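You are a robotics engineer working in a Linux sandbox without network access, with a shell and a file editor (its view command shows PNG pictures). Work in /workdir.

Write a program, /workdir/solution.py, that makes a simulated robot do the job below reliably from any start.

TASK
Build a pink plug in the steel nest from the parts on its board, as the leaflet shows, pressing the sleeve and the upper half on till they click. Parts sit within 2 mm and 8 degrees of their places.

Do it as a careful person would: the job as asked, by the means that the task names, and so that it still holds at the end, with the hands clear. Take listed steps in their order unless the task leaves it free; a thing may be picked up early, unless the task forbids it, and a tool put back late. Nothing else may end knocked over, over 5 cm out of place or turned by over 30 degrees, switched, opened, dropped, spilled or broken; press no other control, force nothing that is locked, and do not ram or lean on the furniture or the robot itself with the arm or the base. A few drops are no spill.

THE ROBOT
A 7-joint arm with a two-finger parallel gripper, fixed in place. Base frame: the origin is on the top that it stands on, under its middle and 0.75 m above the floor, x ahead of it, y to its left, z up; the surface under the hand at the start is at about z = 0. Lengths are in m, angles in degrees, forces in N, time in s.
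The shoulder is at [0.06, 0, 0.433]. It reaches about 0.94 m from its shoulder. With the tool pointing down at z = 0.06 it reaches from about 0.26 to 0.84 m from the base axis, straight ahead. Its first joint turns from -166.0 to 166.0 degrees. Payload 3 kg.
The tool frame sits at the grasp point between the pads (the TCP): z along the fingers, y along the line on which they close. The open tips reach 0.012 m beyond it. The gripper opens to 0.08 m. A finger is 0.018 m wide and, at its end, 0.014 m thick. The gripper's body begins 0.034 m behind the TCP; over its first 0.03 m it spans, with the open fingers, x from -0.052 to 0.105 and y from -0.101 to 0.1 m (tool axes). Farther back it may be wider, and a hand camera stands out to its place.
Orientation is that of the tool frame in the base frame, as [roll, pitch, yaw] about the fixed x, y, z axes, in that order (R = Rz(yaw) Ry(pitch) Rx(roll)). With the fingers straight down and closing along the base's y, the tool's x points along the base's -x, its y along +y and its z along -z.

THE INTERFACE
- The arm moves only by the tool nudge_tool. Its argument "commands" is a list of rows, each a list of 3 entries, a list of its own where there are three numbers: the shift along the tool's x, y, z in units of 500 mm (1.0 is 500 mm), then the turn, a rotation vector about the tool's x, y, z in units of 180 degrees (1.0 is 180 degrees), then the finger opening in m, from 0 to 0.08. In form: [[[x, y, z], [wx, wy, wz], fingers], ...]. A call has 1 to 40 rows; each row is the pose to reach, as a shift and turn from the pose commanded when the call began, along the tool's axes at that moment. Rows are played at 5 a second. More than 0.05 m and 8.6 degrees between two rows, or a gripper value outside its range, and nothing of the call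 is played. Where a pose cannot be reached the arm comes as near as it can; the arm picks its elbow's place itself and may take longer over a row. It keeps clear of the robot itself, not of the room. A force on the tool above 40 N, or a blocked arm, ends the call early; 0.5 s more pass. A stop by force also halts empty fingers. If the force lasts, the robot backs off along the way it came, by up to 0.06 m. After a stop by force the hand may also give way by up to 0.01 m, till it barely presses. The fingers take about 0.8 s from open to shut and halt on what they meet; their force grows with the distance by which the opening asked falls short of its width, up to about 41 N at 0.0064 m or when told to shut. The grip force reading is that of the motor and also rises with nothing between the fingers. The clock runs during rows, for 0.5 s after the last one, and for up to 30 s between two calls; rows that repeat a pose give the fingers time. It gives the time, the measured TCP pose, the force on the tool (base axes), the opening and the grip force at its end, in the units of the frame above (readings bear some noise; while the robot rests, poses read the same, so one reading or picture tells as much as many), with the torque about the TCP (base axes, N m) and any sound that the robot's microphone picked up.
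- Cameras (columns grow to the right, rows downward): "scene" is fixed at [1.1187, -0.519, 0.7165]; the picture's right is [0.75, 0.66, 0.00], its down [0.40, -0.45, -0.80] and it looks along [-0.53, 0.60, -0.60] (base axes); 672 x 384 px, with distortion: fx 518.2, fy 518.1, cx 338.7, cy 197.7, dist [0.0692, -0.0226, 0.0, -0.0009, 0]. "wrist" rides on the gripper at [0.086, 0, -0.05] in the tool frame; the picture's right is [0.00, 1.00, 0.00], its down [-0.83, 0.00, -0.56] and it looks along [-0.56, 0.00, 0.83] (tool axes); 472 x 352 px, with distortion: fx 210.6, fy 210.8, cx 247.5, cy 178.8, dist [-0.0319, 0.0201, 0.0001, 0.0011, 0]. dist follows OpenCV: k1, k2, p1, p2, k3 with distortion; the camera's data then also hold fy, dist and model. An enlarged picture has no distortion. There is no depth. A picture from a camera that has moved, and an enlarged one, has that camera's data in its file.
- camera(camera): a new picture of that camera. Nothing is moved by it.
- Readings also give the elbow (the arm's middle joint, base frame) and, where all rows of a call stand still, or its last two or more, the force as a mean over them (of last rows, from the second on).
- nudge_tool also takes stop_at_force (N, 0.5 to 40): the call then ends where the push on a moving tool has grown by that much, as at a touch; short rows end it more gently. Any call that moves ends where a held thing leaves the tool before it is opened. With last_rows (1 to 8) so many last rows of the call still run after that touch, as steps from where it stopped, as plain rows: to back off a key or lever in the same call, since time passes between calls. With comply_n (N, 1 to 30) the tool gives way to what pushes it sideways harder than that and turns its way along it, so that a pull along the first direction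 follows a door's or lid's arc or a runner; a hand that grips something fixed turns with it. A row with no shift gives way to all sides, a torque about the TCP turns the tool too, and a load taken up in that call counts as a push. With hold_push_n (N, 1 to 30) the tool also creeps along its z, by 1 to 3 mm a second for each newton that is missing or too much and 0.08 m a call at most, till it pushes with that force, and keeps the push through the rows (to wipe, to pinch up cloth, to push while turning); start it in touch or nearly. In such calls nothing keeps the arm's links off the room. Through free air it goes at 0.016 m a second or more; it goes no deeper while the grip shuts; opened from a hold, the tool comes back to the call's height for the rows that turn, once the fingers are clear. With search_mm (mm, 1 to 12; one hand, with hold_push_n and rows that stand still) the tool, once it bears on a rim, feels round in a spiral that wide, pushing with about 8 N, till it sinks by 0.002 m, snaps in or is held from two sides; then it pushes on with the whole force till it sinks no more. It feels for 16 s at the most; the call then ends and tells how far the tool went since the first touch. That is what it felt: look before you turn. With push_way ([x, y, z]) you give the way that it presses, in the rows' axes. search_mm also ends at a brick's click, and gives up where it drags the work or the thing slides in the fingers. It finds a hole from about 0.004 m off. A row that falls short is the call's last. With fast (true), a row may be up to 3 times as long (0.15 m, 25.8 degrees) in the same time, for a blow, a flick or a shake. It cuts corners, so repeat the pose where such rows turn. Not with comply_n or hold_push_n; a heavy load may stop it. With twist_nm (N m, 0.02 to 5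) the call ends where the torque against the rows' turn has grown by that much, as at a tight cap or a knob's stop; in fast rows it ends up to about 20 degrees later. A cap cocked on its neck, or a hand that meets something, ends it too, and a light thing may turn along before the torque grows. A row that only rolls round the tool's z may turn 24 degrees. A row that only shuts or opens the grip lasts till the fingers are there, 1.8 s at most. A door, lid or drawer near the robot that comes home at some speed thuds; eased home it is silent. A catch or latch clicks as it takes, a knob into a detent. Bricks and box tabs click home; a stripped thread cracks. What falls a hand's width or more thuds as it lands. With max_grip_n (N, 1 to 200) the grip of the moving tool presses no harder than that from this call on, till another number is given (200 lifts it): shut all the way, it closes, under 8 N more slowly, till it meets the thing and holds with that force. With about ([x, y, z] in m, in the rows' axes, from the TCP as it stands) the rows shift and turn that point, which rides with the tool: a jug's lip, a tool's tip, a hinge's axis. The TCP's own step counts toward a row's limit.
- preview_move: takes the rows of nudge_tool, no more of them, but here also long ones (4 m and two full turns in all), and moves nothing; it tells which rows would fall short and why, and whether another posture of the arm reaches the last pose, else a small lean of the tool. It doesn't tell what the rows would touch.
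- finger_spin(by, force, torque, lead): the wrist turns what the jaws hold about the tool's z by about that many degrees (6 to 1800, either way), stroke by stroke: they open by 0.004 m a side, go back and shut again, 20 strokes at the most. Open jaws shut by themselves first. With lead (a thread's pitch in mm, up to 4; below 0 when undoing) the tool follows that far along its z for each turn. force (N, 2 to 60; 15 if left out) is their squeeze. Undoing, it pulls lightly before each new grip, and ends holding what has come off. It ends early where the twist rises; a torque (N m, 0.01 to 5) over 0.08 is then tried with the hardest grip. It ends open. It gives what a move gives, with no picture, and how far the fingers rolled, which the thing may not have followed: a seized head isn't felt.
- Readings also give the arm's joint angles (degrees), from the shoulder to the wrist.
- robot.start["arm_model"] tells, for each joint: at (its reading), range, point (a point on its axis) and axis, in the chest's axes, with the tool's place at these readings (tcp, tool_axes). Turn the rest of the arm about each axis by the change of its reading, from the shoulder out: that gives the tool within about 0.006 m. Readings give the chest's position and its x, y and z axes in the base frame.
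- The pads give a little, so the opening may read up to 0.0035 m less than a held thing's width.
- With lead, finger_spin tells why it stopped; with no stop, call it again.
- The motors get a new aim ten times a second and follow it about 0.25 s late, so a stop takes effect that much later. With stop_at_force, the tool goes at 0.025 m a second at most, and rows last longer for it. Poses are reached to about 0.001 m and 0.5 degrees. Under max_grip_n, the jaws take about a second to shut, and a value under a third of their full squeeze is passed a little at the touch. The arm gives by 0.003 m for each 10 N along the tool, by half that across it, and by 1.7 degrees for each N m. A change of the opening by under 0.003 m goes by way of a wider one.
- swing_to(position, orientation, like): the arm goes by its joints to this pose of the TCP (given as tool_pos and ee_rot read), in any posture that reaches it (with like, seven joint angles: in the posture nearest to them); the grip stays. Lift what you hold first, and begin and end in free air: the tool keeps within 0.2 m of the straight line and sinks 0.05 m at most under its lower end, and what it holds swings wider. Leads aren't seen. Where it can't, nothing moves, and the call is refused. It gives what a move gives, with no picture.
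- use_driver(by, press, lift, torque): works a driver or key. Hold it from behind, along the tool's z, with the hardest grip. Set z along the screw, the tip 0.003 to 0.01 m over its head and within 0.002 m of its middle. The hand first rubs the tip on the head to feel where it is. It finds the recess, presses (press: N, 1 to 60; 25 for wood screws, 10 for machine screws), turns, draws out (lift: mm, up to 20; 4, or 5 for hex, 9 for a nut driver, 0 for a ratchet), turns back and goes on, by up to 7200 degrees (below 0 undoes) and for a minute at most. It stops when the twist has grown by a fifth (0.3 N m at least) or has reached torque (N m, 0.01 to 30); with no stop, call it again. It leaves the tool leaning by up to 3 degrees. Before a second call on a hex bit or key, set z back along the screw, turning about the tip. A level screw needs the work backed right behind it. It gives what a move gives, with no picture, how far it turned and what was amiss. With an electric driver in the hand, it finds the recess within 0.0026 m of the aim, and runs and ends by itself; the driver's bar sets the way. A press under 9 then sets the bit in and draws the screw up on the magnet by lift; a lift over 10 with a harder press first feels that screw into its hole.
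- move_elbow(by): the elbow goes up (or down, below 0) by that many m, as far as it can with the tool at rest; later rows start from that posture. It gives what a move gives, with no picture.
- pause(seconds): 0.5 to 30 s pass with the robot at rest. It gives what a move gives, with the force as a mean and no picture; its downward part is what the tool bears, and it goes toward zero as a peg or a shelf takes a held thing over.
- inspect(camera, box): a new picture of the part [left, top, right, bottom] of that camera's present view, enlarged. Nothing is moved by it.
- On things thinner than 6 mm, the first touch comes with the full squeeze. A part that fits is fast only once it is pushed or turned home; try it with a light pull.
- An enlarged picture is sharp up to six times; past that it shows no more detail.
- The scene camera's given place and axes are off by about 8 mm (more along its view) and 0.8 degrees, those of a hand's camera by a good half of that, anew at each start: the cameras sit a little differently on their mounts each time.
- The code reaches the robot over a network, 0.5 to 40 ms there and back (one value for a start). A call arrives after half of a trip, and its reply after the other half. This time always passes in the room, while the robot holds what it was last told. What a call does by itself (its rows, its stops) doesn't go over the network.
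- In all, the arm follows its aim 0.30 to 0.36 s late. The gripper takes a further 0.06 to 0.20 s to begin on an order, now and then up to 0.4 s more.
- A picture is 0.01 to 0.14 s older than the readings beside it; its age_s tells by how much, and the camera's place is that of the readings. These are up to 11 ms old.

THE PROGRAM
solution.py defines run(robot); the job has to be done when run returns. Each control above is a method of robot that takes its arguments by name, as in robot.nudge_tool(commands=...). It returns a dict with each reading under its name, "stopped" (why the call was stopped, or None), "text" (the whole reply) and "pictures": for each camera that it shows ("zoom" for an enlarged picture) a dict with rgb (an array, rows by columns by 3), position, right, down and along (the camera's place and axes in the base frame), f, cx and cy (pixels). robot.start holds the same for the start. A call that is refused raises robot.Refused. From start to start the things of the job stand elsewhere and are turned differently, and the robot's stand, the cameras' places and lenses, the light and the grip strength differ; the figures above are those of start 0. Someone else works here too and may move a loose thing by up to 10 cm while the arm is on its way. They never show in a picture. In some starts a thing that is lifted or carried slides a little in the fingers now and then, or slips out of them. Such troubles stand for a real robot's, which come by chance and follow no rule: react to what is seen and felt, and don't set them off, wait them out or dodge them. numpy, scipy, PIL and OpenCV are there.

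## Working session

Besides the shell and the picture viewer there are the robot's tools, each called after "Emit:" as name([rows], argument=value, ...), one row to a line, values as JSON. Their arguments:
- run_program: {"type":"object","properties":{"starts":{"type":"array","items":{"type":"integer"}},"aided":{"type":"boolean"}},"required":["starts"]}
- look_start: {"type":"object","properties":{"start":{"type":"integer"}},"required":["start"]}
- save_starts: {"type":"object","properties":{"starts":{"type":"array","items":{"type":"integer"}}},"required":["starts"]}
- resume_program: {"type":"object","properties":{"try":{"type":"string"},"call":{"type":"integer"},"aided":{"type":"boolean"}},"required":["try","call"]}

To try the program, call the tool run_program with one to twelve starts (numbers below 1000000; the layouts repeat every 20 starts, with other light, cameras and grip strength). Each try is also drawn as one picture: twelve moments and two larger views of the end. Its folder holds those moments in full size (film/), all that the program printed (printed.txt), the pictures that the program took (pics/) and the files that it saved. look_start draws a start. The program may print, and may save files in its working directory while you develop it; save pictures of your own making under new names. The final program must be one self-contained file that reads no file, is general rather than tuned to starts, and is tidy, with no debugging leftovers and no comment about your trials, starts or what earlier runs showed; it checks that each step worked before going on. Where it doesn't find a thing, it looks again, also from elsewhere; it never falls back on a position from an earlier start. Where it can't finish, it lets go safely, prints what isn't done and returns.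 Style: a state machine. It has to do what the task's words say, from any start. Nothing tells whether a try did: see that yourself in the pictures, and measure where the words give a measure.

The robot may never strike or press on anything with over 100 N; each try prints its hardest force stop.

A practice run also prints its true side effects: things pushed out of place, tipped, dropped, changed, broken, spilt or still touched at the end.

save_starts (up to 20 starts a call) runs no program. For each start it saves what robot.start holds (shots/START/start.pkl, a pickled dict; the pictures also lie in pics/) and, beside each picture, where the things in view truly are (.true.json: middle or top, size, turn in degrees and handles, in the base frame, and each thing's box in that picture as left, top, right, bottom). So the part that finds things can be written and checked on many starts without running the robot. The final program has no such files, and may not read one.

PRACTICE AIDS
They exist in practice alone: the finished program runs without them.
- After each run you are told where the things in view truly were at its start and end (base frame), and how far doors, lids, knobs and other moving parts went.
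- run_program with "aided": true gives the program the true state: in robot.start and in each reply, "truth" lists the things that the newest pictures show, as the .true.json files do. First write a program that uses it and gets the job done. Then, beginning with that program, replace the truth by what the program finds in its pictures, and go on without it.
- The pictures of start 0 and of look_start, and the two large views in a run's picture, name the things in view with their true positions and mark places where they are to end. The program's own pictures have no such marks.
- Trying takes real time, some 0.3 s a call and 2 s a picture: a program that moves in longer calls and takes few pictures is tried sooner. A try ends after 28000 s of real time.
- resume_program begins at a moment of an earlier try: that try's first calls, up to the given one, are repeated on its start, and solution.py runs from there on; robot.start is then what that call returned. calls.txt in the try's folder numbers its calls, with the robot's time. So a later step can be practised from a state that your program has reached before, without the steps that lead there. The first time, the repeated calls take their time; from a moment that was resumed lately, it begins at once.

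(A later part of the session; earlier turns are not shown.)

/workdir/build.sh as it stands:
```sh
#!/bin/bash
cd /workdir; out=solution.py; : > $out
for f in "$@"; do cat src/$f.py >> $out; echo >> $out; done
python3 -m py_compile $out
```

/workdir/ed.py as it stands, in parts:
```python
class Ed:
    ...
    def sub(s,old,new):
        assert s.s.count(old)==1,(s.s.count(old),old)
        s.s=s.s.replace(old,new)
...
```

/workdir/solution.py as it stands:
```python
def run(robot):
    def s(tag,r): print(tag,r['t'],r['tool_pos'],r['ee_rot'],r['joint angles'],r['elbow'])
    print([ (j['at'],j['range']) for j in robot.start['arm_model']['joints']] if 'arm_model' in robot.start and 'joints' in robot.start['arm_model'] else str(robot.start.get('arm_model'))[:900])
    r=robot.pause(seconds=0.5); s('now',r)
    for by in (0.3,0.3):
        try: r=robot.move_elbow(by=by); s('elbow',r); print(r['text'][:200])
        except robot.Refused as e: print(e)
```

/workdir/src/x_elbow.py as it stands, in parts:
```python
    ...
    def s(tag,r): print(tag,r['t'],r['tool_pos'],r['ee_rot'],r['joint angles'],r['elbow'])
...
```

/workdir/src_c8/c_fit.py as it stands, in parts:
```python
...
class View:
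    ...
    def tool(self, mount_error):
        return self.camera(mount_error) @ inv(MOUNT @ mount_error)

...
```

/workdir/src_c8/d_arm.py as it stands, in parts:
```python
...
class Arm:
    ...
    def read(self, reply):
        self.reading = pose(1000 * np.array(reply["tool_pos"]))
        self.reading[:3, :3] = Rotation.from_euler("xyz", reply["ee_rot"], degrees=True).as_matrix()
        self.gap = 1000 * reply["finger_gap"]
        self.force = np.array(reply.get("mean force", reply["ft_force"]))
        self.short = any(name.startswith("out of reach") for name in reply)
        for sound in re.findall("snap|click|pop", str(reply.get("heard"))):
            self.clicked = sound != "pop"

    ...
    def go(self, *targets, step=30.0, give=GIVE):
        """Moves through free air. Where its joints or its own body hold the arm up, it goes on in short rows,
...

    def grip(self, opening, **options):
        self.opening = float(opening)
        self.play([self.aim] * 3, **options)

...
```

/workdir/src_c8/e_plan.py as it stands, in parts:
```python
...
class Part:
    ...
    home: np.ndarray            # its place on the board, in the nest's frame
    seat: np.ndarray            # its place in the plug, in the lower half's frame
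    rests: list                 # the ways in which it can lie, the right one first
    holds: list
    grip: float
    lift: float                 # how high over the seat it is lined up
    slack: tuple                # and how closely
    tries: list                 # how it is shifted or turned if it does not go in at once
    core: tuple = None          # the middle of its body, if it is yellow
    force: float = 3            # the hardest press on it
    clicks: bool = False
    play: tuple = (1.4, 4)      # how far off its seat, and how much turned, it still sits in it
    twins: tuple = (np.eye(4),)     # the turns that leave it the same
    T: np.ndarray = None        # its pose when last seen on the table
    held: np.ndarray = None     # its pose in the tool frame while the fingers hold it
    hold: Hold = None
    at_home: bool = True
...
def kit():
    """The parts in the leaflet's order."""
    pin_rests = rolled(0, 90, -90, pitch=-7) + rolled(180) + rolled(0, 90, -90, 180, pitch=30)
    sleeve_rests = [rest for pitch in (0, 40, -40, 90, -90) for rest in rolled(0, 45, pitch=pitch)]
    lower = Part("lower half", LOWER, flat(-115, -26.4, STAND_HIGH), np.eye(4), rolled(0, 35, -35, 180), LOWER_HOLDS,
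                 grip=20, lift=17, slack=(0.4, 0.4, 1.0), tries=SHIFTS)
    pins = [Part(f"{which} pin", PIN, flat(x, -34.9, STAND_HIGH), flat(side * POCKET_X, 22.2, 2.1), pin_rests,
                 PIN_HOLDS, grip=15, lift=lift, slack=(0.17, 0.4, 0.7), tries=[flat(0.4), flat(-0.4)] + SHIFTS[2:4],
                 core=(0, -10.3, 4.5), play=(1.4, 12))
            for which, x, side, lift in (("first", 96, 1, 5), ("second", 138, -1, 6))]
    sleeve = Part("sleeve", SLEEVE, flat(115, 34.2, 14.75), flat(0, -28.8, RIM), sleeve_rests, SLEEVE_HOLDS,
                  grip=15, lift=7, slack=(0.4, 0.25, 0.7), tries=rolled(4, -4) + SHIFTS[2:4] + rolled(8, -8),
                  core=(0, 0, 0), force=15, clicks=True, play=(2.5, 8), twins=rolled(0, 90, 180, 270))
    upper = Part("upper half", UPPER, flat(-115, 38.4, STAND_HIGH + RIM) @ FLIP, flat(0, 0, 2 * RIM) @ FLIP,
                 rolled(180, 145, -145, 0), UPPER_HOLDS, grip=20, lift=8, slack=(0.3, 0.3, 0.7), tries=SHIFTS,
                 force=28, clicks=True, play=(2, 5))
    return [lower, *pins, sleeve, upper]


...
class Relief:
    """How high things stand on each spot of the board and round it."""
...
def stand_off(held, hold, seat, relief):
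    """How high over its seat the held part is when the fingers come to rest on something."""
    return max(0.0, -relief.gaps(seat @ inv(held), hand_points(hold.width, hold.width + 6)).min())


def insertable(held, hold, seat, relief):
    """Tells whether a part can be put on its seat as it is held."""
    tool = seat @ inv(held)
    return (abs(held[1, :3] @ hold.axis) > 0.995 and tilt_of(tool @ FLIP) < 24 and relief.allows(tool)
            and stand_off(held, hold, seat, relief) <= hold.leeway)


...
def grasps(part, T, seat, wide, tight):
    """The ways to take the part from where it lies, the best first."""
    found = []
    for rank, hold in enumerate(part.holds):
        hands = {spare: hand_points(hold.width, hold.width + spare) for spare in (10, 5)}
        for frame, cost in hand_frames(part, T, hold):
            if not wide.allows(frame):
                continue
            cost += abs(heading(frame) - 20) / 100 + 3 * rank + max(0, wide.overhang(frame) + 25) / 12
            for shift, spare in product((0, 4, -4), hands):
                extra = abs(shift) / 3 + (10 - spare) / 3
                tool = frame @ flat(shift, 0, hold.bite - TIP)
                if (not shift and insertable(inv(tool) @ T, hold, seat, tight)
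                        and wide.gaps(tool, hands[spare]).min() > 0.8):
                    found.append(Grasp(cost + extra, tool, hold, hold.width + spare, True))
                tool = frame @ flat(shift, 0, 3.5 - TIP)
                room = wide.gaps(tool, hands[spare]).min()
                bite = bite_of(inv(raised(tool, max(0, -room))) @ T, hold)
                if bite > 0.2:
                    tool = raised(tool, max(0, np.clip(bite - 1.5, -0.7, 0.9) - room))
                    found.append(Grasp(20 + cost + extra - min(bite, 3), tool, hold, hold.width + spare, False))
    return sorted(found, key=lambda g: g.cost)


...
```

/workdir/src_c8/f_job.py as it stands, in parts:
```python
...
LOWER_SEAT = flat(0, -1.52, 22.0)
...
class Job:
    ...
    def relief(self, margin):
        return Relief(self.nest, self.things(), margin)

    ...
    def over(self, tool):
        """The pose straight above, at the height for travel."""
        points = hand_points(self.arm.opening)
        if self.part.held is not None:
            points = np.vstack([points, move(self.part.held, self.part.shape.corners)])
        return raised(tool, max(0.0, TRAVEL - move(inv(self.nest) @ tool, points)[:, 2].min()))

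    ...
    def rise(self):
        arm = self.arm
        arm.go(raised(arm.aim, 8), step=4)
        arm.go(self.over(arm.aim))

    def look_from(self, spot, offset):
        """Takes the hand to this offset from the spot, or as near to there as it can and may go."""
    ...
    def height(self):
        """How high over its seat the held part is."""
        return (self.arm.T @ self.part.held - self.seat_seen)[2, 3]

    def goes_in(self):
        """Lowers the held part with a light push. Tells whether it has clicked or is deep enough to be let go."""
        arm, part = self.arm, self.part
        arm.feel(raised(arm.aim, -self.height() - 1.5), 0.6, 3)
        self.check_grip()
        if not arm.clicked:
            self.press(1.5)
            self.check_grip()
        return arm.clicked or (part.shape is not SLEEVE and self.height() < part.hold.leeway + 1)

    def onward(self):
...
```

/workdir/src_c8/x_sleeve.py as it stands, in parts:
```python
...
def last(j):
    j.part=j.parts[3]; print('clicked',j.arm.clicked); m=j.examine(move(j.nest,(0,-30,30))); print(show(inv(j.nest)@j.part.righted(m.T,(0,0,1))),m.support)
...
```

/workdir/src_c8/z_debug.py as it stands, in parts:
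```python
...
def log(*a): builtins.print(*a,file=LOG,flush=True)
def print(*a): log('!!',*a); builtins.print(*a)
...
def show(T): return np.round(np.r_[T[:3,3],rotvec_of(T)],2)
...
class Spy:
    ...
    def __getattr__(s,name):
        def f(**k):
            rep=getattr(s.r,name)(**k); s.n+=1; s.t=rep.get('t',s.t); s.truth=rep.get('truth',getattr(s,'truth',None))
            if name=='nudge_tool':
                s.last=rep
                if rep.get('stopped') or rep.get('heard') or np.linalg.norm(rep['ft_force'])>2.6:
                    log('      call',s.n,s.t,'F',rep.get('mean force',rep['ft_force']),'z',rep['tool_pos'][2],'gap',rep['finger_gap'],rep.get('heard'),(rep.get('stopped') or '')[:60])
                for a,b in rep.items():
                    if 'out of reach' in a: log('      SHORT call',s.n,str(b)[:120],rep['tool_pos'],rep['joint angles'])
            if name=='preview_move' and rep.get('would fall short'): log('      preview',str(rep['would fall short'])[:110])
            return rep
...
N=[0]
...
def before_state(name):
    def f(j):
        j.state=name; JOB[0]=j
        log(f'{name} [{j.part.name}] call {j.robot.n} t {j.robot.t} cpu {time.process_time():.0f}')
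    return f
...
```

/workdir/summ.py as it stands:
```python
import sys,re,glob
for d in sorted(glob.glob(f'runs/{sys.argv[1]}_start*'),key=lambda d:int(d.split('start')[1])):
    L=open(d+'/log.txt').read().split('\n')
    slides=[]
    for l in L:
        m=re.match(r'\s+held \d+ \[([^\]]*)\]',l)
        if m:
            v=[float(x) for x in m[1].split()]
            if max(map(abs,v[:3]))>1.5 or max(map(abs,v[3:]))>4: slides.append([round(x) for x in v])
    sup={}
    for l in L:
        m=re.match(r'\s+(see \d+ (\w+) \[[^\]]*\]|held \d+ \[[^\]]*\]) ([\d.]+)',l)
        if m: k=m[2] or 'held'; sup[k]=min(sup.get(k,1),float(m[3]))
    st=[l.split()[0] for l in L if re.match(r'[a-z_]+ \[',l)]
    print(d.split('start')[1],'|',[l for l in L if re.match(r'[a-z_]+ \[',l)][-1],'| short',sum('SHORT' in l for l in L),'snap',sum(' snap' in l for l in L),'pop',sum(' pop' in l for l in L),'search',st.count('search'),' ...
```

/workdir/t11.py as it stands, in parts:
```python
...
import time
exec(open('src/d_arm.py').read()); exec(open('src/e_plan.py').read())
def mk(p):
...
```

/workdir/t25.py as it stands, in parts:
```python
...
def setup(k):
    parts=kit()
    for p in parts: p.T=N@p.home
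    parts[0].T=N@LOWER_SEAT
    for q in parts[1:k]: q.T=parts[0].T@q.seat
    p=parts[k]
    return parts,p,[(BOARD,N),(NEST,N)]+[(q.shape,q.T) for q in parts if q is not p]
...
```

Emit:
resume_program(try="042_start71", call=123)

```text
start 71: the program ran to its end; ended at 124 s after 3 calls; force stops 0; side effects: none; picture: runs/043_start71/film.png
truly, at the start (base frame, m): lower plug half middle [0.169, -0.178, 0.023], turned -45.0 degrees; terminal pin middle [0.312, -0.333, 0.024], turned -45.0 degrees; terminal pin middle [0.342, -0.362, 0.024], turned -45.0 degrees; cord sleeve middle [0.375, -0.297, 0.024], turned -45.0 degrees; upper plug half middle [0.215, -0.132, 0.023], turned -45.0 degrees; steel plug nest middle [0.269, -0.24, 0.027], turned -45.0 degrees; plug work board middle [0.269, -0.24, 0.011], turned -45.0 degrees; plug leaflet middle [0.592, -0.486, 0.133], turned -49.0 degrees; stripped lead end middle [0.467, -0.033, 0.003], turned -30.0 degrees; socket box middle [0.631, -0.135, 0.019], turned -16.0 degrees; plug pin middle [0.509, -0.034, 0.002], turned -167.0 degrees; plug pin middle [0.505, -0.015, 0.002], turned 36.0 degrees; plug cover middle [0.596, -0.031, 0.004], turned 105.0 degrees
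truly, at the end (base frame, m): terminal pin middle [0.312, -0.333, 0.024], turned -45.0 degrees; cord sleeve middle [0.375, -0.297, 0.024], turned -45.0 degrees; steel plug nest middle [0.269, -0.24, 0.027], turned -45.0 degrees; plug work board middle [0.269, -0.24, 0.011], turned -45.0 degrees; plug leaflet middle [0.592, -0.486, 0.133], turned -49.0 degrees; plug pin middle [0.505, -0.015, 0.002], turned 36.0 degrees; yellow screwdriver middle [0.459, 0.042, 0.008], turned -41.0 degrees
{'at': [-46.17, -0.5, -0.19, 148.37, -0.01, 32.13, -46.37], 'range': [[-164.0, 164.0], [-99.0, 99.0], [-164.0, 164.0], [6.0, 174.0], [-164.0, 164.0], [-33.0, 179.0], [-209.0, 119.0]], 'point': [[0.06, 0.0, 0.0], [0.06, 0.0, 0.0], [0.0581, 0.002, 0.316], [0.115, -0.0577, 0.3167], [0.3042, -0.256, 0.0354], [0.3042, -0.256, 0.0354], [0.3649, -0.3197, -0.0716]], 'axis': [[0.0, 0.0, 1.0], [0.7214, 0.6926, 0.0], [-0.0061, 0.0063, 1.0], [0.7236, 0.6902, 0.0], [0.3671, -0.3848, -0.8468], [0.7235, 0.6903, 0.0], [0.0, -0.0001, -1.0]], 'slides': [False, False, False, False, False, False, False], 'tcp': [0.3649, -0.3197, -0.1716], 'tool_axes': [[-1.0, -0.0004, 0.0], [-0.0004, 1.0, -0.0001], [0.0, -0.0001, -1.0]]}
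now 121.3 [0.31, -0.3315, 0.0641] [-179.8, 9.1, 134.8] [-36.6, 40.7, -27.3, 140.6, -69.3, -20.3, 58.3] [0.2482, -0.1871, 0.6222]
elbow 122.8 [0.3099, -0.3314, 0.0637] [-179.9, 9.0, 134.9] [-48.3, 36.2, -12.5, 147.3, -38.7, -14.9, 25.7] [0.2117, -0.2003, 0.6391]
t: 122.8
tool_pos: [0.3099, -0.3314, 0.0637]
ee_rot: [-179.9, 9.0, 134.9]
ft_force: [0.9, 0.1, -0.7]
moment: [0.01, -0.02, 0.01]
finger_gap: 0.0353
gripper_force: 0.0
joint angles: [-48.3, 36.2, -12.5
elbow 123.8 [0.31, -0.3313, 0.0637] [-179.9, 9.0, 134.9] [-48.2, 36.2, -12.6, 147.3, -38.7, -14.9, 25.8] [0.2117, -0.2003, 0.6391]
t: 123.8
tool_pos: [0.31, -0.3313, 0.0637]
ee_rot: [-179.9, 9.0, 134.9]
ft_force: [0.1, 0.5, -0.6]
moment: [-0.02, -0.01, 0.02]
finger_gap: 0.0353
gripper_force: 0.1
joint angles: [-48.2, 36.2, -12.6,
```

```bash
cd /workdir && python3 - <<'E'
from ed import Ed
with Ed('src/d_arm.py') as e:
    e.sub('''        self.short = any(''','''        self.twist = reply["joint angles"][4]
        self.short = any(''')
    e.sub('''    def grip(''','''    def untwist(self):
        """Lifts the elbow back over the hand if the forearm is twisted, as the wrist then runs into its ends."""
        if abs(self.twist) > 25:
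            self.read(self.robot.move_elbow(by=0.2))

    def grip(''')
with Ed('src/f_job.py') as e:
    e.sub('''        arm.go(self.over(arm.aim))
''','''        arm.go(self.over(arm.aim))
        arm.untwist()
''')
    e.sub('''        return arm.clicked or (part.shape is not SLEEVE and self.height() < part.hold.leeway + 1)
''','''        deep = stand_off(part.held, part.hold, self.seat(), self.relief(0.5)) + part.slop
        return arm.clicked or self.height() < deep
''')
with Ed('src/e_plan.py') as e:
    e.sub('''    core: tuple = None ''','''    slop: float = 2.4           # how much higher than foreseen it may come to rest and yet be in
    core: tuple = None ''')
    e.sub("core=(0, -10.3, 4.5), play","slop=1.1, core=(0, -10.3, 4.5), play")
    e.sub("core=(0, 0, 0), force=15","slop=-np.inf, core=(0, 0, 0), force=15")
    e.sub('''def insertable(held, hold, seat, relief):
    """Tells whether a part can be put on its seat as it is held."""''','''def insertable(held, hold, seat, relief, spare=0.0):
    """Tells whether a part can be put on its seat as it is held."""''')
    e.sub("relief) <= hold.leeway)","relief) + spare <= hold.leeway)")
    e.sub("hold, seat, tight)\n","hold, seat, tight, 0.4)\n")
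with Ed('src/z_debug.py') as e:
    e.sub("cpu {time.process_time():.0f}')","cpu {time.process_time():.0f}',np.round(j.robot.last['joint angles']).astype(int))")
    e.sub("            if name=='nudge_tool':\n","            if name=='move_elbow': log('      ELBOW',np.round(s.last['joint angles']),np.round(rep['joint angles']),(np.array(rep['tool_pos'])-s.last['tool_pos'])*1000); s.last=rep\n            if name=='nudge_tool':\n")
E
cat > t27.py <<'E'
exec(open('t25.py').read().split("if __name__")[0])
for k in range(5):
    parts,p,things=setup(k)
    if k==0: things=[(BOARD,N),(NEST,N)]+[(q.shape,N@q.home) for q in parts[1:]]
    seat=N@LOWER_SEAT@p.seat; w,t=Relief(N,things,1.0),Relief(N,things,0.5)
    print(p.name)
    for g in [g for g in grasps(p,N@p.home,seat,w,t) if g.direct and g.opening-g.hold.width>6][:14]:
        print('  ',round(g.cost,1),g.hold.width,show(inv(N)@g.tool@FLIP)[3:],round(stand_off(inv(g.tool)@N@p.home,g.hold,seat,t),2),end=';')
    print()
E
python3 t27.py
```

```text
lower half
   0.6 27.3 [ 0. -0. 90.] 0.0;   1.2 27.3 [ -0.  -0. -90.] 0.0;   2.4 27.3 [-7.9  7.9 89.8] 0.0;   2.4 27.3 [ 7.9 -7.9 89.8] 0.0;   2.9 27.3 [  7.9   7.9 -89.8] 0.0;   2.9 27.3 [ -7.9  -7.9 -89.8] 0.0;   3.3 42.7 [ 0. -0.  0.] 7.37;   4.1 27.3 [ 15.7 -15.7  89. ] 0.0;   4.5 42.7 [  0.   0. 180.] 7.37;   4.7 27.3 [ 15.7  15.7 -89. ] 0.0;   5.0 42.7 [ 0. 10.  0.] 8.66;   5.0 42.7 [  0. -10.   0.] 8.66;   6.3 42.7 [  15.7   -0.  -179.3] 8.66;   6.3 42.7 [ 15.7   0.  179.3] 8.66;
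first pin
   0.2 29.0 [ 0. -0.  0.] 1.32;
second pin
   1.9 29.0 [ 0. -0.  0.] 1.32;
sleeve
   0.3 23.0 [ 0. -0.  0.] 0.0;   2.1 23.0 [  0. -10.   0.] 0.0;
upper half
   0.5 27.3 [ 0. -0. 90.] 0.0;   1.3 27.3 [ -0.  -0. -90.] 0.0;   2.3 27.3 [-7.9  7.9 89.8] 0.0;   2.3 27.3 [ 7.9 -7.9 89.8] 0.0;   3.0 27.3 [  7.9   7.9 -89.8] 0.0;   3.0 27.3 [ -7.9  -7.9 -89.8] 0.0;   3.4 42.7 [ 0. -0.  0.] 0.0;   4.0 27.3 [-15.7  15.7  89. ] 0.0;   4.4 42.7 [  0.   0. 180.] 0.0;   4.8 27.3 [-15.7 -15.7 -89. ] 0.0;   4.8 27.3 [ 15.7  15.7 -89. ] 0.0;   5.1 42.7 [ 0. 10.  0.] 0.74;   5.1 42.7 [  0. -10.   0.] 0.74;   6.2 42.7 [  15.7   -0.  -179.3] 0.74;
```

```bash
cd /workdir && ./build.sh a_geom b_models c_fit d_arm e_plan f_job z_debug
```

```text
(no output)
```

Emit:
run_program(starts=[71,91,52,63])

```text
start 71: the program ran to its end; ended at 322 s after 303 calls; force stops 0; side effects: none; picture: runs/044_start71/film.png
truly, at the start (base frame, m): lower plug half middle [0.169, -0.178, 0.023], turned -45.0 degrees; terminal pin middle [0.312, -0.333, 0.024], turned -45.0 degrees; terminal pin middle [0.342, -0.362, 0.024], turned -45.0 degrees; cord sleeve middle [0.375, -0.297, 0.024], turned -45.0 degrees; upper plug half middle [0.215, -0.132, 0.023], turned -45.0 degrees; steel plug nest middle [0.269, -0.24, 0.027], turned -45.0 degrees; plug work board middle [0.269, -0.24, 0.011], turned -45.0 degrees; plug leaflet middle [0.592, -0.486, 0.133], turned -49.0 degrees; stripped lead end middle [0.467, -0.033, 0.003], turned -30.0 degrees; socket box middle [0.631, -0.135, 0.019], turned -16.0 degrees; plug pin middle [0.509, -0.034, 0.002], turned -167.0 degrees; plug pin middle [0.505, -0.015, 0.002], turned 36.0 degrees; plug cover middle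 [0.596, -0.031, 0.004], turned 105.0 degrees
truly, at the end (base frame, m): lower plug half middle [0.269, -0.241, 0.035], turned -45.0 degrees; terminal pin middle [0.289, -0.229, 0.038], turned -44.0 degrees; terminal pin middle [0.281, -0.221, 0.038], turned -46.0 degrees; cord sleeve middle [0.248, -0.262, 0.039], turned -45.0 degrees; upper plug half middle [0.269, -0.241, 0.043], turned -45.0 degrees; steel plug nest middle [0.269, -0.24, 0.027], turned -45.0 degrees; plug work board middle [0.269, -0.24, 0.011], turned -45.0 degrees; plug pin middle [0.505, -0.015, 0.002], turned 36.0 degrees; yellow screwdriver middle [0.459, 0.042, 0.008], turned -41.0 degrees; plug leaflet middle [0.592, -0.486, 0.133], turned -49.0 degrees

start 91: the program ran to its end; ended at 330 s after 305 calls; force stops 0; side effects: none; picture: runs/044_start91/film.png
truly, at the start (base frame, m): lower plug half middle [0.169, -0.178, 0.023], turned -45.0 degrees; terminal pin middle [0.312, -0.333, 0.024], turned -45.0 degrees; terminal pin middle [0.342, -0.362, 0.024], turned -45.0 degrees; cord sleeve middle [0.375, -0.297, 0.024], turned -45.0 degrees; upper plug half middle [0.215, -0.132, 0.023], turned -45.0 degrees; steel plug nest middle [0.269, -0.24, 0.027], turned -45.0 degrees; plug work board middle [0.269, -0.24, 0.011], turned -45.0 degrees; plug leaflet middle [0.592, -0.486, 0.133], turned -49.0 degrees
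truly, at the end (base frame, m): lower plug half middle [0.269, -0.241, 0.035], turned -45.0 degrees; terminal pin middle [0.289, -0.23, 0.038], turned -45.0 degrees; terminal pin middle [0.28, -0.221, 0.038], turned -45.0 degrees; cord sleeve middle [0.248, -0.262, 0.039], turned -46.0 degrees; upper plug half middle [0.269, -0.241, 0.043], turned -45.0 degrees; steel plug nest middle [0.27, -0.24, 0.027], turned -45.0 degrees; plug work board middle [0.269, -0.24, 0.011], turned -45.0 degrees; yellow screwdriver middle [0.459, 0.042, 0.008], turned -41.0 degrees; socket box middle [0.631, -0.135, 0.019], turned -16.0 degrees; plug leaflet middle [0.592, -0.486, 0.133], turned -49.0 degrees
truly, parts that move: carton lock tab turns from 0 (shut) to 120 (open) degrees: 165 at the start, 165 to 165 on the way, 165 at the end; wide carton flap turns from 0 (shut) to 120 (open) degrees: 214 at the start, 214 to 214 on the way, 214 at the end
sleeve, insert: the fingers do not hold it
upper half, insert: stopped in row 3: the held thing left the tool; the commanded pose is now the measured one

start 52: the program ran to its end; ended at 498 s after 417 calls; force stops 0; side effects: none; picture: runs/044_start52/film.png
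truly, at the start (base frame, m): lower plug half middle [0.213, 0.275, 0.023], turned 45.0 degrees; terminal pin middle [0.368, 0.418, 0.024], turned 45.0 degrees; terminal pin middle [0.398, 0.448, 0.024], turned 45.0 degrees; cord sleeve middle [0.333, 0.48, 0.024], turned 45.0 degrees; upper plug half middle [0.167, 0.321, 0.023], turned 45.0 degrees; steel plug nest middle [0.276, 0.375, 0.027], turned 45.0 degrees; plug work board middle [0.276, 0.375, 0.011], turned 45.0 degrees; stripped lead end middle [0.069, 0.573, 0.003], turned 60.0 degrees; white wire middle [0.063, 0.596, 0.003], turned to -0.0 degrees (shut -90.0, open 90.0); plug pin middle [0.07, 0.615, 0.002], turned -77.0 degrees; plug pin middle [0.051, 0.611, 0.002], turned 126.0 degrees; case screw middle [0.097, 0.676, 0.002], turned -175.0 degrees; socket box middle [0.171, 0.737, 0.019], turned 73.0 degrees; plug cover middle [0.067, 0.702, 0.004], turned -165.0 degrees
truly, at the end (base frame, m): lower plug half middle [0.277, 0.375, 0.035], turned 45.0 degrees; terminal pin middle [0.266, 0.396, 0.038], turned 43.0 degrees; terminal pin middle [0.257, 0.387, 0.038], turned 45.0 degrees; cord sleeve middle [0.297, 0.355, 0.039], turned 44.0 degrees; upper plug half middle [0.277, 0.375, 0.043], turned 45.0 degrees; steel plug nest middle [0.276, 0.376, 0.027], turned 45.0 degrees; plug work board middle [0.276, 0.375, 0.011], turned 45.0 degrees; plug pin middle [0.07, 0.615, 0.002], turned -77.0 degrees; plug pin middle [0.051, 0.611, 0.002], turned 126.0 degrees; yellow screwdriver middle [-0.006, 0.565, 0.008], turned 49.0 degrees; socket box middle [0.171, 0.737, 0.019], turned 73.0 degrees; plug leaflet middle [0.568, 0.651, 0.133], turned 52.0 degrees; plug cover middle [0.067,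 0.702, 0.004], turned -165.0 degrees; pink plug body middle [0.036, 0.703, 0.004], turned 23.0 degrees
truly, parts that move: white wire turns from -90 (shut) to 90 (open) degrees: -0 at the start, -0 to -0 on the way, -0 at the end; carton lock tab turns from 0 (shut) to 120 (open) degrees: 165 at the start, 165 to 165 on the way, 165 at the end; wide carton flap turns from 0 (shut) to 120 (open) degrees: 214 at the start, 214 to 214 on the way, 214 at the end; red wire root turns from -90 (shut) to 90 (open) degrees: -0 at the start, -0 to -0 on the way, -0 at the end; white wire root turns from -90 (shut) to 90 (open) degrees: -0 at the start, -0 to -0 on the way, -0 at the end; red wire turns from -90 (shut) to 90 (open) degrees: -0 at the start, -0 to -0 on the way, -0 at the end; terminal screw turns from 720 (shut) to 0 (open) degrees: 720 at the start, 720 to 720 on the way, 720 at the end
lower half, carry: stopped in row 6: the held thing left the tool; the commanded pose is now the measured one
first pin, align: the fingers do not hold it
sleeve, carry: stopped in row 8: the held thing left the tool; the commanded pose is now the measured one

start 63: the program ran to its end; ended at 255 s after 212 calls; force stops 0; side effects: none; picture: runs/044_start63/film.png
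truly, at the start (base frame, m): lower plug half middle [0.239, -0.178, 0.023], turned -45.0 degrees; terminal pin middle [0.383, -0.333, 0.024], turned -45.0 degrees; terminal pin middle [0.413, -0.362, 0.024], turned -45.0 degrees; cord sleeve middle [0.445, -0.297, 0.024], turned -45.0 degrees; upper plug half middle [0.285, -0.132, 0.023], turned -45.0 degrees; plug pin middle [0.58, -0.034, 0.002], turned -167.0 degrees; plug pin middle [0.575, -0.015, 0.002], turned 36.0 degrees; yellow screwdriver middle [0.53, 0.042, 0.008], turned -41.0 degrees; steel plug nest middle [0.34, -0.24, 0.027], turned -45.0 degrees; plug work board middle [0.34, -0.24, 0.011], turned -45.0 degrees; plug cover middle [0.667, -0.031, 0.004], turned 105.0 degrees; socket box middle [0.702, -0.135, 0.019], turned -16.0 degrees; pink plug body middle [0.668, 0.0, 0.004], turned -67.0 degrees; narrow carton flap middle [0.623, 0.212, 0.115], turned to 103.0 degrees (shut 0.0, open 120.0); carton lock tab middle [0.532, 0.208, 0.053], turned to 165.0 degrees (shut 0.0, open 120.0); handled pink plug middle [0.739, 0.082, 0.012], turned 11.0 degrees
truly, at the end (base frame, m): lower plug half middle [0.339, -0.241, 0.035], turned -45.0 degrees; terminal pin middle [0.36, -0.23, 0.038], turned -45.0 degrees; terminal pin middle [0.35, -0.221, 0.038], turned -45.0 degrees; cord sleeve middle [0.319, -0.262, 0.039], turned -44.0 degrees; upper plug half middle [0.339, -0.241, 0.043], turned -45.0 degrees; steel plug nest middle [0.34, -0.24, 0.027], turned -45.0 degrees; plug work board middle [0.34, -0.24, 0.011], turned -45.0 degrees; plug pin middle [0.58, -0.034, 0.002], turned -167.0 degrees; plug pin middle [0.575, -0.015, 0.002], turned 36.0 degrees; yellow screwdriver middle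 [0.53, 0.042, 0.008], turned -41.0 degrees; socket box middle [0.702, -0.135, 0.019], turned -16.0 degrees; plug leaflet middle [0.662, -0.471, 0.133], turned -42.0 degrees; plug cover middle [0.667, -0.031, 0.004], turned 105.0 degrees; pink plug body middle [0.668, 0.0, 0.004], turned -67.0 degrees
truly, parts that move: narrow carton flap turns from 0 (shut) to 120 (open) degrees: 103 at the start, 103 to 103 on the way, 103 at the end; carton lock tab turns from 0 (shut) to 120 (open) degrees: 165 at the start, 165 to 165 on the way, 165 at the end; previous channel key slides from 0 (shut) to 1 (open) mm: -0 at the start, -0 to -0 on the way, -0 at the end; next channel key slides from 0 (shut) to 1 (open) mm: -0 at the start, -0 to -0 on the way, -0 at the end
```

```bash
cd /workdir && python3 summ.py 044 | cut -c1-260; for s in 71 52; do echo == $s; grep -E '^[a-z_]+ \[|ELBOW|!!|SHORT' runs/044_start$s/log.txt | grep -vE '^(align|insert|check|carry)' | tr -s ' ' | cut -c1-150 | head -60; done
```

```text
52 | leave [upper half] call 416 t 495.9 cpu 88 [ -91  -38  162  138   60   13 -120] | short 3 snap 2 pop 0 search 3 set_down 0 {'low': 0.62, 'held': 0.68, 'nest': 0.69, 'pin': 0.83, 'slv': 0.89, 'up': 0.71} slides []
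63 | leave [upper half] call 211 t 253.1 cpu 14 [-43  31  -4 153 -27  -4 -64] | short 0 snap 2 pop 0 search 0 set_down 0 {'low': 0.58, 'held': 0.67, 'nest': 0.81, 'pin': 0.82, 'slv': 0.91, 'up': 0.69} slides []
71 | leave [upper half] call 302 t 319.5 cpu 14 [ -43   31  -15  159  -41  -12 -150] | short 0 snap 2 pop 0 search 0 set_down 0 {'low': 0.69, 'held': 0.64, 'nest': 0.81, 'pin': 0.87, 'slv': 0.94, 'up': 0.61} slides []
91 | leave [upper half] call 304 t 328.4 cpu 52 [-56  31  14 160  35 -12 -34] | short 0 snap 2 pop 0 search 2 set_down 0 {'low': 0.6, 'held': 0.57, 'nest': 0.69, 'pin': 0.84, 'slv': 0.91, 'up': 0.6} slides []
== 71
survey [lower half] call 0 t 0 cpu 1 [-46 0 0 148 0 32 -46]
calibrate [lower half] call 9 t 6.3 cpu 1 [-50 -30 0 169 0 41 -5]
approach [lower half] call 18 t 19.5 cpu 3 [-41 25 -13 162 -38 -8 -60]
grasp [lower half] call 33 t 24.7 cpu 3 [ -32 38 -36 163 -76 -19 -125]
 ELBOW [ -30. 37. -38. 164. -75. -19. -125.] [ -43. 30. -21. 172. -34. -12. -164.] [0.1 0. 0.2]
 ELBOW [ -58. 28. 2. 156. -32. 6. -159.] [ -58. 28. 2. 156. -32. 6. -159.] [0. 0. 0.]
approach [first pin] call 73 t 56.8 cpu 6 [ -58 28 2 156 -32 6 -159]
grasp [first pin] call 76 t 64.4 cpu 6 [-39 34 -5 143 44 4 -43]
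 ELBOW [-38. 33. -6. 143. 44. 5. -42.] [-38. 33. -6. 143. 44. 5. -42.] [ 0. 0. -0.2]
 ELBOW [-48. 32. 13. 156. 51. -10. -41.] [-47. 31. 9. 158. 35. -10. -27.] [0.1 0.1 0. ]
approach [second pin] call 128 t 127.2 cpu 8 [-47 31 9 158 35 -10 -27]
grasp [second pin] call 131 t 130.2 cpu 8 [-41 36 -6 138 28 8 -28]
 ELBOW [-40. 35. -6. 138. 28. 8. -28.] [-40. 35. -6. 138. 28. 8. -28.] [ 0. 0.1 -0.1]
 ELBOW [-48. 31. 11. 160. 33. -12. -25.] [-48. 31. 11. 160. 33. -12. -25.] [0. 0. 0.]
approach [sleeve] call 166 t 172.7 cpu 9 [-48 31 11 160 33 -12 -25]
grasp [sleeve] call 169 t 175.7 cpu 9 [-33 34 -4 142 31 5 -22]
 ELBOW [-32. 33. -5. 142. 30. 5. -22.] [-32. 33. -5. 142. 30. 5. -22.] [-0.1 0. -0.1]
 ELBOW [-59. 31. 10. 160. 28. -12. -32.] [-59. 31. 10. 160. 28. -12. -32.] [0.1 0. 0. ]
approach [upper half] call 193 t 203.9 cpu 11 [-59 31 10 160 28 -12 -32]
grasp [upper half] call 209 t 211.9 cpu 11 [ -32 32 -20 170 -46 -14 -140]
 ELBOW [ -32. 30. -21. 170. -48. -13. -139.] [ -35. 29. -14. 172. -31. -12. -153.] [-0.2 0.1 -0.1]
 ELBOW [ -64. 28. 6. 155. -34. 9. -158.] [ -64. 28. 6. 155. -34. 9. -158.] [0. 0. 0.]
push_home [upper half] call 291 t 302.2 cpu 14 [ -64 28 6 155 -34 9 -158]
 ELBOW [ -43. 31. -15. 159. -40. -12. -150.] [ -43. 31. -15. 159. -40. -12. -150.] [0.1 0. 0. ]
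leave [upper half] call 302 t 319.5 cpu 14 [ -43 31 -15 159 -41 -12 -150]
== 52
survey [lower half] call 0 t 0 cpu 1 [ 71 -10 1 148 0 42 72]
calibrate [lower half] call 9 t 6.5 cpu 1 [ 67 -7 -7 149 -2 38 16]
approach [lower half] call 18 t 19.8 cpu 3 [ 49 30 8 143 -29 8 -50]
grasp [lower half] call 29 t 24.7 cpu 3 [ 82 38 -32 152 -74 -20 -97]
 ELBOW [ 79. 36. -30. 152. -77. -17. -95.] [ 70. 31. -18. 159. -48. -13. -125.] [-0.2 0.6 -0.4]
!! lower half, carry: stopped in row 6: the held thing left the tool; the commanded pose is now the measured one
recover [lower half] call 51 t 42.5 cpu 4 [ 45 33 6 144 -47 5 -129]
 ELBOW [ 44. 31. 7. 145. -46. 6. -129.] [ 44. 31. 7. 145. -46. 6. -129.] [0. 0. 0.]
approach [lower half] call 54 t 46.3 cpu 4 [ 44 31 7 145 -46 6 -129]
search [lower half] call 54 t 46.3 cpu 4 [ 44 31 7 145 -46 6 -129]
review [lower half] call 87 t 105.5 cpu 48 [ 73 28 -2 147 13 5 13]
grasp [lower half] call 87 t 105.5 cpu 48 [ 73 28 -2 147 13 5 13]
review [first pin] call 114 t 153.5 cpu 50 [ 64 34 -1 144 10 3 7]
approach [first pin] call 117 t 155.8 cpu 51 [ 63 34 -1 144 11 2 6]
grasp [first pin] call 120 t 158.5 cpu 51 [ 57 40 -3 128 8 13 2]
!! first pin, align: the fingers do not hold it
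recover [first pin] call 152 t 198.4 cpu 51 [ 67 35 -2 139 9 8 12]
approach [first pin] call 154 t 201.2 cpu 51 [ 67 34 -3 140 9 9 12]
search [first pin] call 154 t 201.2 cpu 51 [ 67 34 -3 140 9 9 12]
 SHORT call 244 row 1 (row 1: joint 4 at its end (1 is at the shoulder); short by 0.0 m and 0.0 degrees) [0.2414, 0.2126, 0.1982] [8.4, -15.0, 55.2, 1
 SHORT call 245 row 1 (row 1: joint 4 at its end (1 is at the shoulder); short by 0.007 m and 0.0 degrees) [0.2414, 0.2126, 0.1981] [8.4, -15.0, 55.2,
 SHORT call 246 row 1 (row 1: joint 4 at its end (1 is at the shoulder); short by 0.007 m and 0.0 degrees) [0.2414, 0.2126, 0.1982] [8.4, -15.0, 55.2,
push_home [first pin] call 248 t 297.0 cpu 74 [ 24 -25 82 169 62 28 1]
 ELBOW [-63. -50. 138. 133. 80. 32. -37.] [-82. -40. 155. 135. 65. 18. -30.] [ 0.5 -0.5 -0.2]
review [second pin] call 260 t 316.8 cpu 75 [-82 -40 155 135 65 18 -30]
approach [second pin] call 266 t 320.9 cpu 76 [-82 -40 155 135 66 17 -32]
grasp [second pin] call 269 t 323.6 cpu 76 [-90 -52 147 115 56 31 -29]
 ELBOW [-89. -51. 146. 115. 57. 32. -30.] [-105. -45. 162. 117. 36. 23. -17.] [ 0.3 0. -0.1]
 ELBOW [-89. -37. 162. 138. 58. 13. -26.] [-89. -37. 162. 138. 58. 13. -26.] [0.1 0. 0. ]
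approach [sleeve] call 295 t 354.0 cpu 77 [-89 -37 162 138 58 13 -26]
grasp [sleeve] call 298 t 357.1 cpu 77 [-88 -48 153 117 48 27 -18]
 ELBOW [-88. -47. 152. 118. 49. 27. -18.] [-92. -46. 156. 118. 43. 25. -15.] [ 0. 0. -0.1]
!! sleeve, carry: stopped in row 8: the held thing left the tool; the commanded pose is now the measured one
recover [sleeve] call 312 t 374.3 cpu 77 [-96 -36 164 140 57 10 -31]
 ELBOW [-95. -34. 162. 141. 56. 11. -30.] [-95. -34. 162. 141. 56. 11. -30.] [0. 0. 0.]
approach [sleeve] call 315 t 378.1 cpu 77 [-95 -34 162 141 56 11 -30]
search [sleeve] call 315 t 378.1 cpu 77 [-95 -34 162 141 56 11 -30]
review [sleeve] call 330 t 389.2 cpu 82 [-80 -44 150 121 48 28 -13]
grasp [sleeve] call 339 t 399.2 cpu 82 [-84 -38 159 137 65 14 -31]
 ELBOW [-86. -44. 154. 126. 63. 17. -32.] [-91. -42. 159. 127. 57. 14. -29.] [ 0.1 -0.1 0. ]
 ELBOW [-92. -38. 160. 139. 64. 12. -36.] [-92. -38. 160. 139. 64. 12. -36.] [0.1 0. 0. ]
review [upper half] call 365 t 432.8 cpu 84 [-92 -38 160 139 64 12 -36]
approach [upper half] call 377 t 441.1 cpu 86 [-92 -38 160 138 66 14 -38]
grasp [upper half] call 380 t 445.8 cpu 86 [ -76 -34 165 147 93 8 -136]
 ELBOW [ -72. -34. 161. 148. 91. 10. -134.] [ -72. -34. 161. 148. 91. 10. -134.] [ 0.1 -0.1 -0.1]
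 ELBOW [ -76. -42. 149. 136. 72. 21. -126.] [ -90. -38. 161. 138. 59. 13. -118.] [ 0. -0.2 -0.2]
push_home [upper half] call 403 t 476.6 cpu 87 [ -90 -38 161 138 59 13 -118]
 ELBOW [ -91. -38. 161. 138. 60. 13. -120.] [ -91. -38. 161. 138. 60. 13. -120.] [0. 0. 0.]
leave [upper half] call 416 t 495.9 cpu 88 [ -91 -38 162 138 60 13 -120]
```

```bash
cd /workdir && grep -E '^[a-z_]+ \[|!!|examine|see |held' runs/044_start52/log.txt | awk '/search \[lower/{f=1} /approach \[second/{f=0} f' | tr -s ' ' | cut -c1-150 ; echo; grep -E '^[a-z_]+ \[|!!|examine|goes_in|touch|snap' runs/044_start91/log.txt | awk '/insert \[sleeve/{f=1} f' | tr -s ' ' | cut -c1-150
```

```text
search [lower half] call 54 t 46.3 cpu 4 [ 44 31 7 145 -46 6 -129]
 see 4 nest [ 0.15 -0.21 0. -0. 0. -0.05] 0.69
 examine: known part
 examine [ 11. -89. -6.] -> [ 17.99 -88.02 -2.74 -128.33 -121.23 -3.03] tilt 176 -282 0.18
 examine [-42. -6. 17.] -> [-46.42 -10.8 14.09 0.1 0.03 0.45] tilt 0 1579 0.8
review [lower half] call 87 t 105.5 cpu 48 [ 73 28 -2 147 13 5 13]
grasp [lower half] call 87 t 105.5 cpu 48 [ 73 28 -2 147 13 5 13]
 see 5 low [-46.65 -10.56 14.12 -0.3 0.16 0.07] 0.79
carry [lower half] call 98 t 136.0 cpu 48 [ 63 31 0 152 11 -2 6]
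 held 6 [ 0.14 -0.16 0.23 -0.07 0.11 -0.09] 0.74 bite -0.74 gap 42.4 vs seat 
 see 7 nest [ 0.07 0.54 -0.06 0.02 0.05 0.29] 0.85
align [lower half] call 102 t 138.1 cpu 49 [ 63 33 -1 144 11 3 6]
 held 8 [ 0.2 0.03 -0.15 0.02 -0.08 -0.05] 0.76 bite -0.89 gap 42.4 vs seat [-0.18 0.23 17.24 0.02 -0.17 -0.23]
 see 9 nest [ 0.31 0.52 -0.04 0.02 0.05 0.19] 0.84
 held 10 [ 0.07 -0. -0.05 -0.02 -0.03 -0.02] 0.78 bite -0.93 gap 42.4 vs seat [ 0.22 -0.35 16.79 -0.01 -0.22 -0.17]
 see 11 nest [0.25 0.35 0. 0.02 0.05 0.28] 0.84
insert [lower half] call 107 t 142.9 cpu 49 [ 63 34 -1 144 10 3 6]
check [lower half] call 112 t 153.5 cpu 50 [ 64 34 -1 144 10 3 7]
 see 12 nest [ 0.37 0.76 -0.01 0.06 0. 0.25] 0.81
 see 13 low [ 0.31 -0.74 22.03 -0.09 0.22 -0.51] 0.71
 see 14 nest [0.31 0.75 0.02 0.06 0.02 0.24] 0.86
 see 15 low [ 0.32 -0.78 22.02 0.06 0.02 -0.37] 0.68
review [first pin] call 114 t 153.5 cpu 50 [ 64 34 -1 144 10 3 7]
 see 16 nest [ 0.27 0.93 -0.09 0.02 -0.03 0.16] 0.85
 see 17 low [ 0.21 -0.57 21.91 -0.13 0.26 -0.56] 0.69
approach [first pin] call 117 t 155.8 cpu 51 [ 63 34 -1 144 11 2 6]
 see 18 pin [ 95.77 -34.73 9.9 0. 0.01 0.17] 0.92
grasp [first pin] call 120 t 158.5 cpu 51 [ 57 40 -3 128 8 13 2]
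 see 19 pin [ 96.07 -34.66 9.83 0.01 0.03 0.17] 0.93
carry [first pin] call 134 t 178.1 cpu 51 [ 58 39 -3 128 7 14 3]
 held 20 [ 0.06 -0.12 -0.01 -0.14 0.4 -0.09] 0.93 bite 1.25 gap 28.0 vs seat 
 see 21 low [ 0.17 -0.51 22.02 -0.14 0.29 -0.65] 0.73
align [first pin] call 138 t 180.3 cpu 51 [ 66 34 -2 142 10 5 11]
 held 22 [ 0.57 0.07 -0.16 0.79 -2.77 1.33] 0.91 bite 0.89 gap 28.0 vs seat [ 0.52 0.25 4.7 0.79 -2.69 1.54]
 see 23 low [ 0.04 -0.44 22.05 -0.14 0.29 -0.34] 0.62
 call 142 184.8 F [-0.02, -0.33, 0.36] z 0.059 gap 0.0001 None stopped in row 3: the held thing left the tool; the commande
!! first pin, align: the fingers do not hold it
recover [first pin] call 152 t 198.4 cpu 51 [ 67 35 -2 139 9 8 12]
approach [first pin] call 154 t 201.2 cpu 51 [ 67 34 -3 140 9 9 12]
search [first pin] call 154 t 201.2 cpu 51 [ 67 34 -3 140 9 9 12]
 see 24 nest [ 0.43 1.24 -0. -0. -0. 0.01] 0.7
 examine [ 6. 11. 27.] -> [ 7.41 20.98 23.81 -1.1 -4.57 -2.73] tilt 5 310 0.7
 examine [ 9. -23. 38.] -> [ 5.74 -33.26 28.82 -121.83 127.66 -7.11] tilt 174 67 0.43
 examine: known part
 examine [-100. 69. 3.] -> [-115.68 58.49 13.64 -36.47 32.87 82.34] tilt 45 -23 0.32
 examine [-120. 70. 3.] -> [-115.53 58.73 24.68 -110.23 -108.82 2.87] tilt 155 -5 0.34
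push_home [first pin] call 248 t 297.0 cpu 74 [ 24 -25 82 169 62 28 1]
check [first pin] call 258 t 316.8 cpu 74 [-82 -40 155 135 65 18 -30]
 see 25 low [ 0.08 -0.94 22.03 -0.12 0.23 -0.16] 0.74
 see 26 pin [ 6.61 21.28 23.98 -0.19 0.01 -2.25] 0.9
 see 27 nest [ 0.54 0.23 -0.11 0.19 -0.04 0.04] 0.89
 see 28 low [ 0.37 -1. 21.88 0.19 -0.04 0.07] 0.73
review [second pin] call 260 t 316.8 cpu 75 [-82 -40 155 135 65 18 -30]
 see 29 nest [ 0.2 0.33 -0.07 0.06 0. 0.21] 0.83
 see 30 low [-0.07 -0.89 21.95 -0.1 0.28 -0.13] 0.71
 see 31 low [-0.33 -0.78 22. -0.06 0.27 0. ] 0.68
 see 32 pin [ 6.17 21.44 23.96 -0.12 -0.11 -2.21] 0.84

insert [sleeve] call 161 t 161.3 cpu 9 [-54 32 6 160 20 -13 -24]
 call 162 163.4 F [-0.3, 0.0, 0.2] z 0.057 gap 0.0 snap stopped in row 7: the force on the tool changed by as much a
!! sleeve, insert: the fingers do not hold it
recover [sleeve] call 162 t 163.4 cpu 9 [-55 33 6 160 20 -14 -24]
approach [sleeve] call 164 t 166.1 cpu 9 [-54 31 6 161 20 -12 -24]
search [sleeve] call 164 t 166.1 cpu 9 [-54 31 6 161 20 -12 -24]
 examine [ -0. -22. 30.] -> [ 0.46 -30.57 29.96 0.71 89.43 -0.12] tilt 90 391 0.85
push_home [sleeve] call 179 t 177.1 cpu 13 [-44 25 9 161 33 -7 -23]
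 touch [ 0.42 -30.56 47.13 -0.06 -0.13 0.05] at [ 0.63 -30.33 48.06 -0.46 -0.03 0.05] [ 0.6 -0.3 0.4]
check [sleeve] call 191 t 201.7 cpu 14 [-58 31 9 160 25 -12 -30]
review [upper half] call 193 t 201.7 cpu 14 [-58 31 9 160 25 -12 -30]
approach [upper half] call 205 t 209.6 cpu 16 [-59 31 9 160 24 -12 -29]
grasp [upper half] call 221 t 216.6 cpu 16 [ -30 32 -22 169 -50 -14 -137]
carry [upper half] call 245 t 231.2 cpu 16 [ -33 30 -18 171 -41 -12 -145]
align [upper half] call 249 t 233.8 cpu 17 [ -66 28 8 155 -39 10 -155]
insert [upper half] call 254 t 238.3 cpu 17 [ -66 29 8 154 -39 9 -154]
 goes_in True h 2.74 pred 0.82 0.82 [ 0.01 0.1 -2.74 -0.15 -0.06 0.12] [-0.33 -0.12 3.72] False
!! upper half, insert: stopped in row 3: the held thing left the tool; the commanded pose is now the measured one
recover [upper half] call 258 t 246.4 cpu 17 [ -66 29 7 154 -39 9 -154]
approach [upper half] call 261 t 250.1 cpu 17 [ -67 28 9 155 -38 10 -155]
search [upper half] call 261 t 250.1 cpu 17 [ -67 28 9 155 -38 10 -155]
 examine [-31. -28. 17.] -> [ -31.58 -35.18 20.65 86.3 -122.78 39.42] tilt 38 -261 0.21
 examine [-22. 61. 3.] -> [-25.42 60.93 -1.86 121.55 116.44 20.78] tilt 17 -315 0.12
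 examine [ 3. -4. 26.] -> [ 1.13 -1.43 39.45 -0.96 -179.35 0.24] tilt 1 1059 0.86
push_home [upper half] call 294 t 300.3 cpu 52 [-40 25 10 159 42 -5 -28]
 touch [ 1.05 -1.42 51.87 -0.06 -0.13 -0.04] at [ 1.21 -1.42 51.09 0.04 -0.33 0.06] [-0.19 0.44 2.78]
 call 299 323.0 F [-0.57, 0.42, 3.67] z 0.0594 gap 0.0 snap 
check [upper half] call 303 t 328.4 cpu 52 [-56 31 14 160 35 -12 -34]
leave [upper half] call 304 t 328.4 cpu 52 [-56 31 14 160 35 -12 -34]
```

```bash
cd /workdir && awk '/insert \[upper/{f=1} /search \[upper/{f=0} f' runs/044_start91/log.txt | tr -s ' ' | cut -c1-200; sed -n 253,260p runs/044_start91/calls.txt;  awk '/align \[upper/{f=1} /insert \[upper/{f=0} f' runs/044_start91/log.txt | tr -s ' ' | cut -c1-200;
```

```text
insert [upper half] call 254 t 238.3 cpu 17 [ -66 29 8 154 -39 9 -154]
 call 255 241.7 F [-0.6, 0.5, 0.3] z 0.0587 gap 0.0425 None stopped in row 14: the force on the tool changed by as much 
 call 256 243.0 F [-0.33, -0.12, 3.72] z 0.0586 gap 0.0425 None 
 goes_in True h 2.74 pred 0.82 0.82 [ 0.01 0.1 -2.74 -0.15 -0.06 0.12] [-0.33 -0.12 3.72] False
 let go at [ 1.27 -1.27 40.67 1.1 179.95 0.21] vs seat [ 0.01 0.1 -2.74 -0.15 -0.06 0.12] [-0.33 -0.12 3.72] False
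 call 258 246.4 F [1.3, 0.1, 0.5] z 0.0632 gap 0.0474 None stopped in row 3: the held thing left the tool; the commande
!! upper half, insert: stopped in row 3: the held thing left the tool; the commanded pose is now the measured one
recover [upper half] call 258 t 246.4 cpu 17 [ -66 29 7 154 -39 9 -154]
 ELBOW [ -67. 28. 9. 155. -38. 10. -155.] [ -67. 28. 9. 155. -38. 10. -155.] [0. 0. 0.]
approach [upper half] call 261 t 250.1 cpu 17 [ -67 28 9 155 -38 10 -155]
253 238.3 s nudge_tool
254 238.3 s inspect
255 241.7 s nudge_tool
256 243.0 s nudge_tool
257 245.3 s nudge_tool
258 246.4 s nudge_tool
259 247.9 s nudge_tool
260 249.1 s nudge_tool
align [upper half] call 249 t 233.8 cpu 17 [ -66 28 8 155 -39 10 -155]
 held 60 [ 0.06 0.03 0.01 0.03 -0.21 0.01] 0.57 bite -1.12 gap 42.5 vs seat [-0.51 0.53 -7.87 0.28 -0.34 0.29]
 see 61 nest [ 1.12 0.34 0.11 0.07 -0. -0.2 ] 0.79
 settle 2 [-0.19 0.04 0.09]
 held 62 [ 0.01 0. -0. 0.01 -0.05 -0.06] 0.58 bite -1.12 gap 42.5 vs seat [ 0.17 -0.08 -8.16 -0.04 -0.01 0.23]
 see 63 nest [ 1.18 0.23 0.07 0.07 -0. -0.22] 0.79
```

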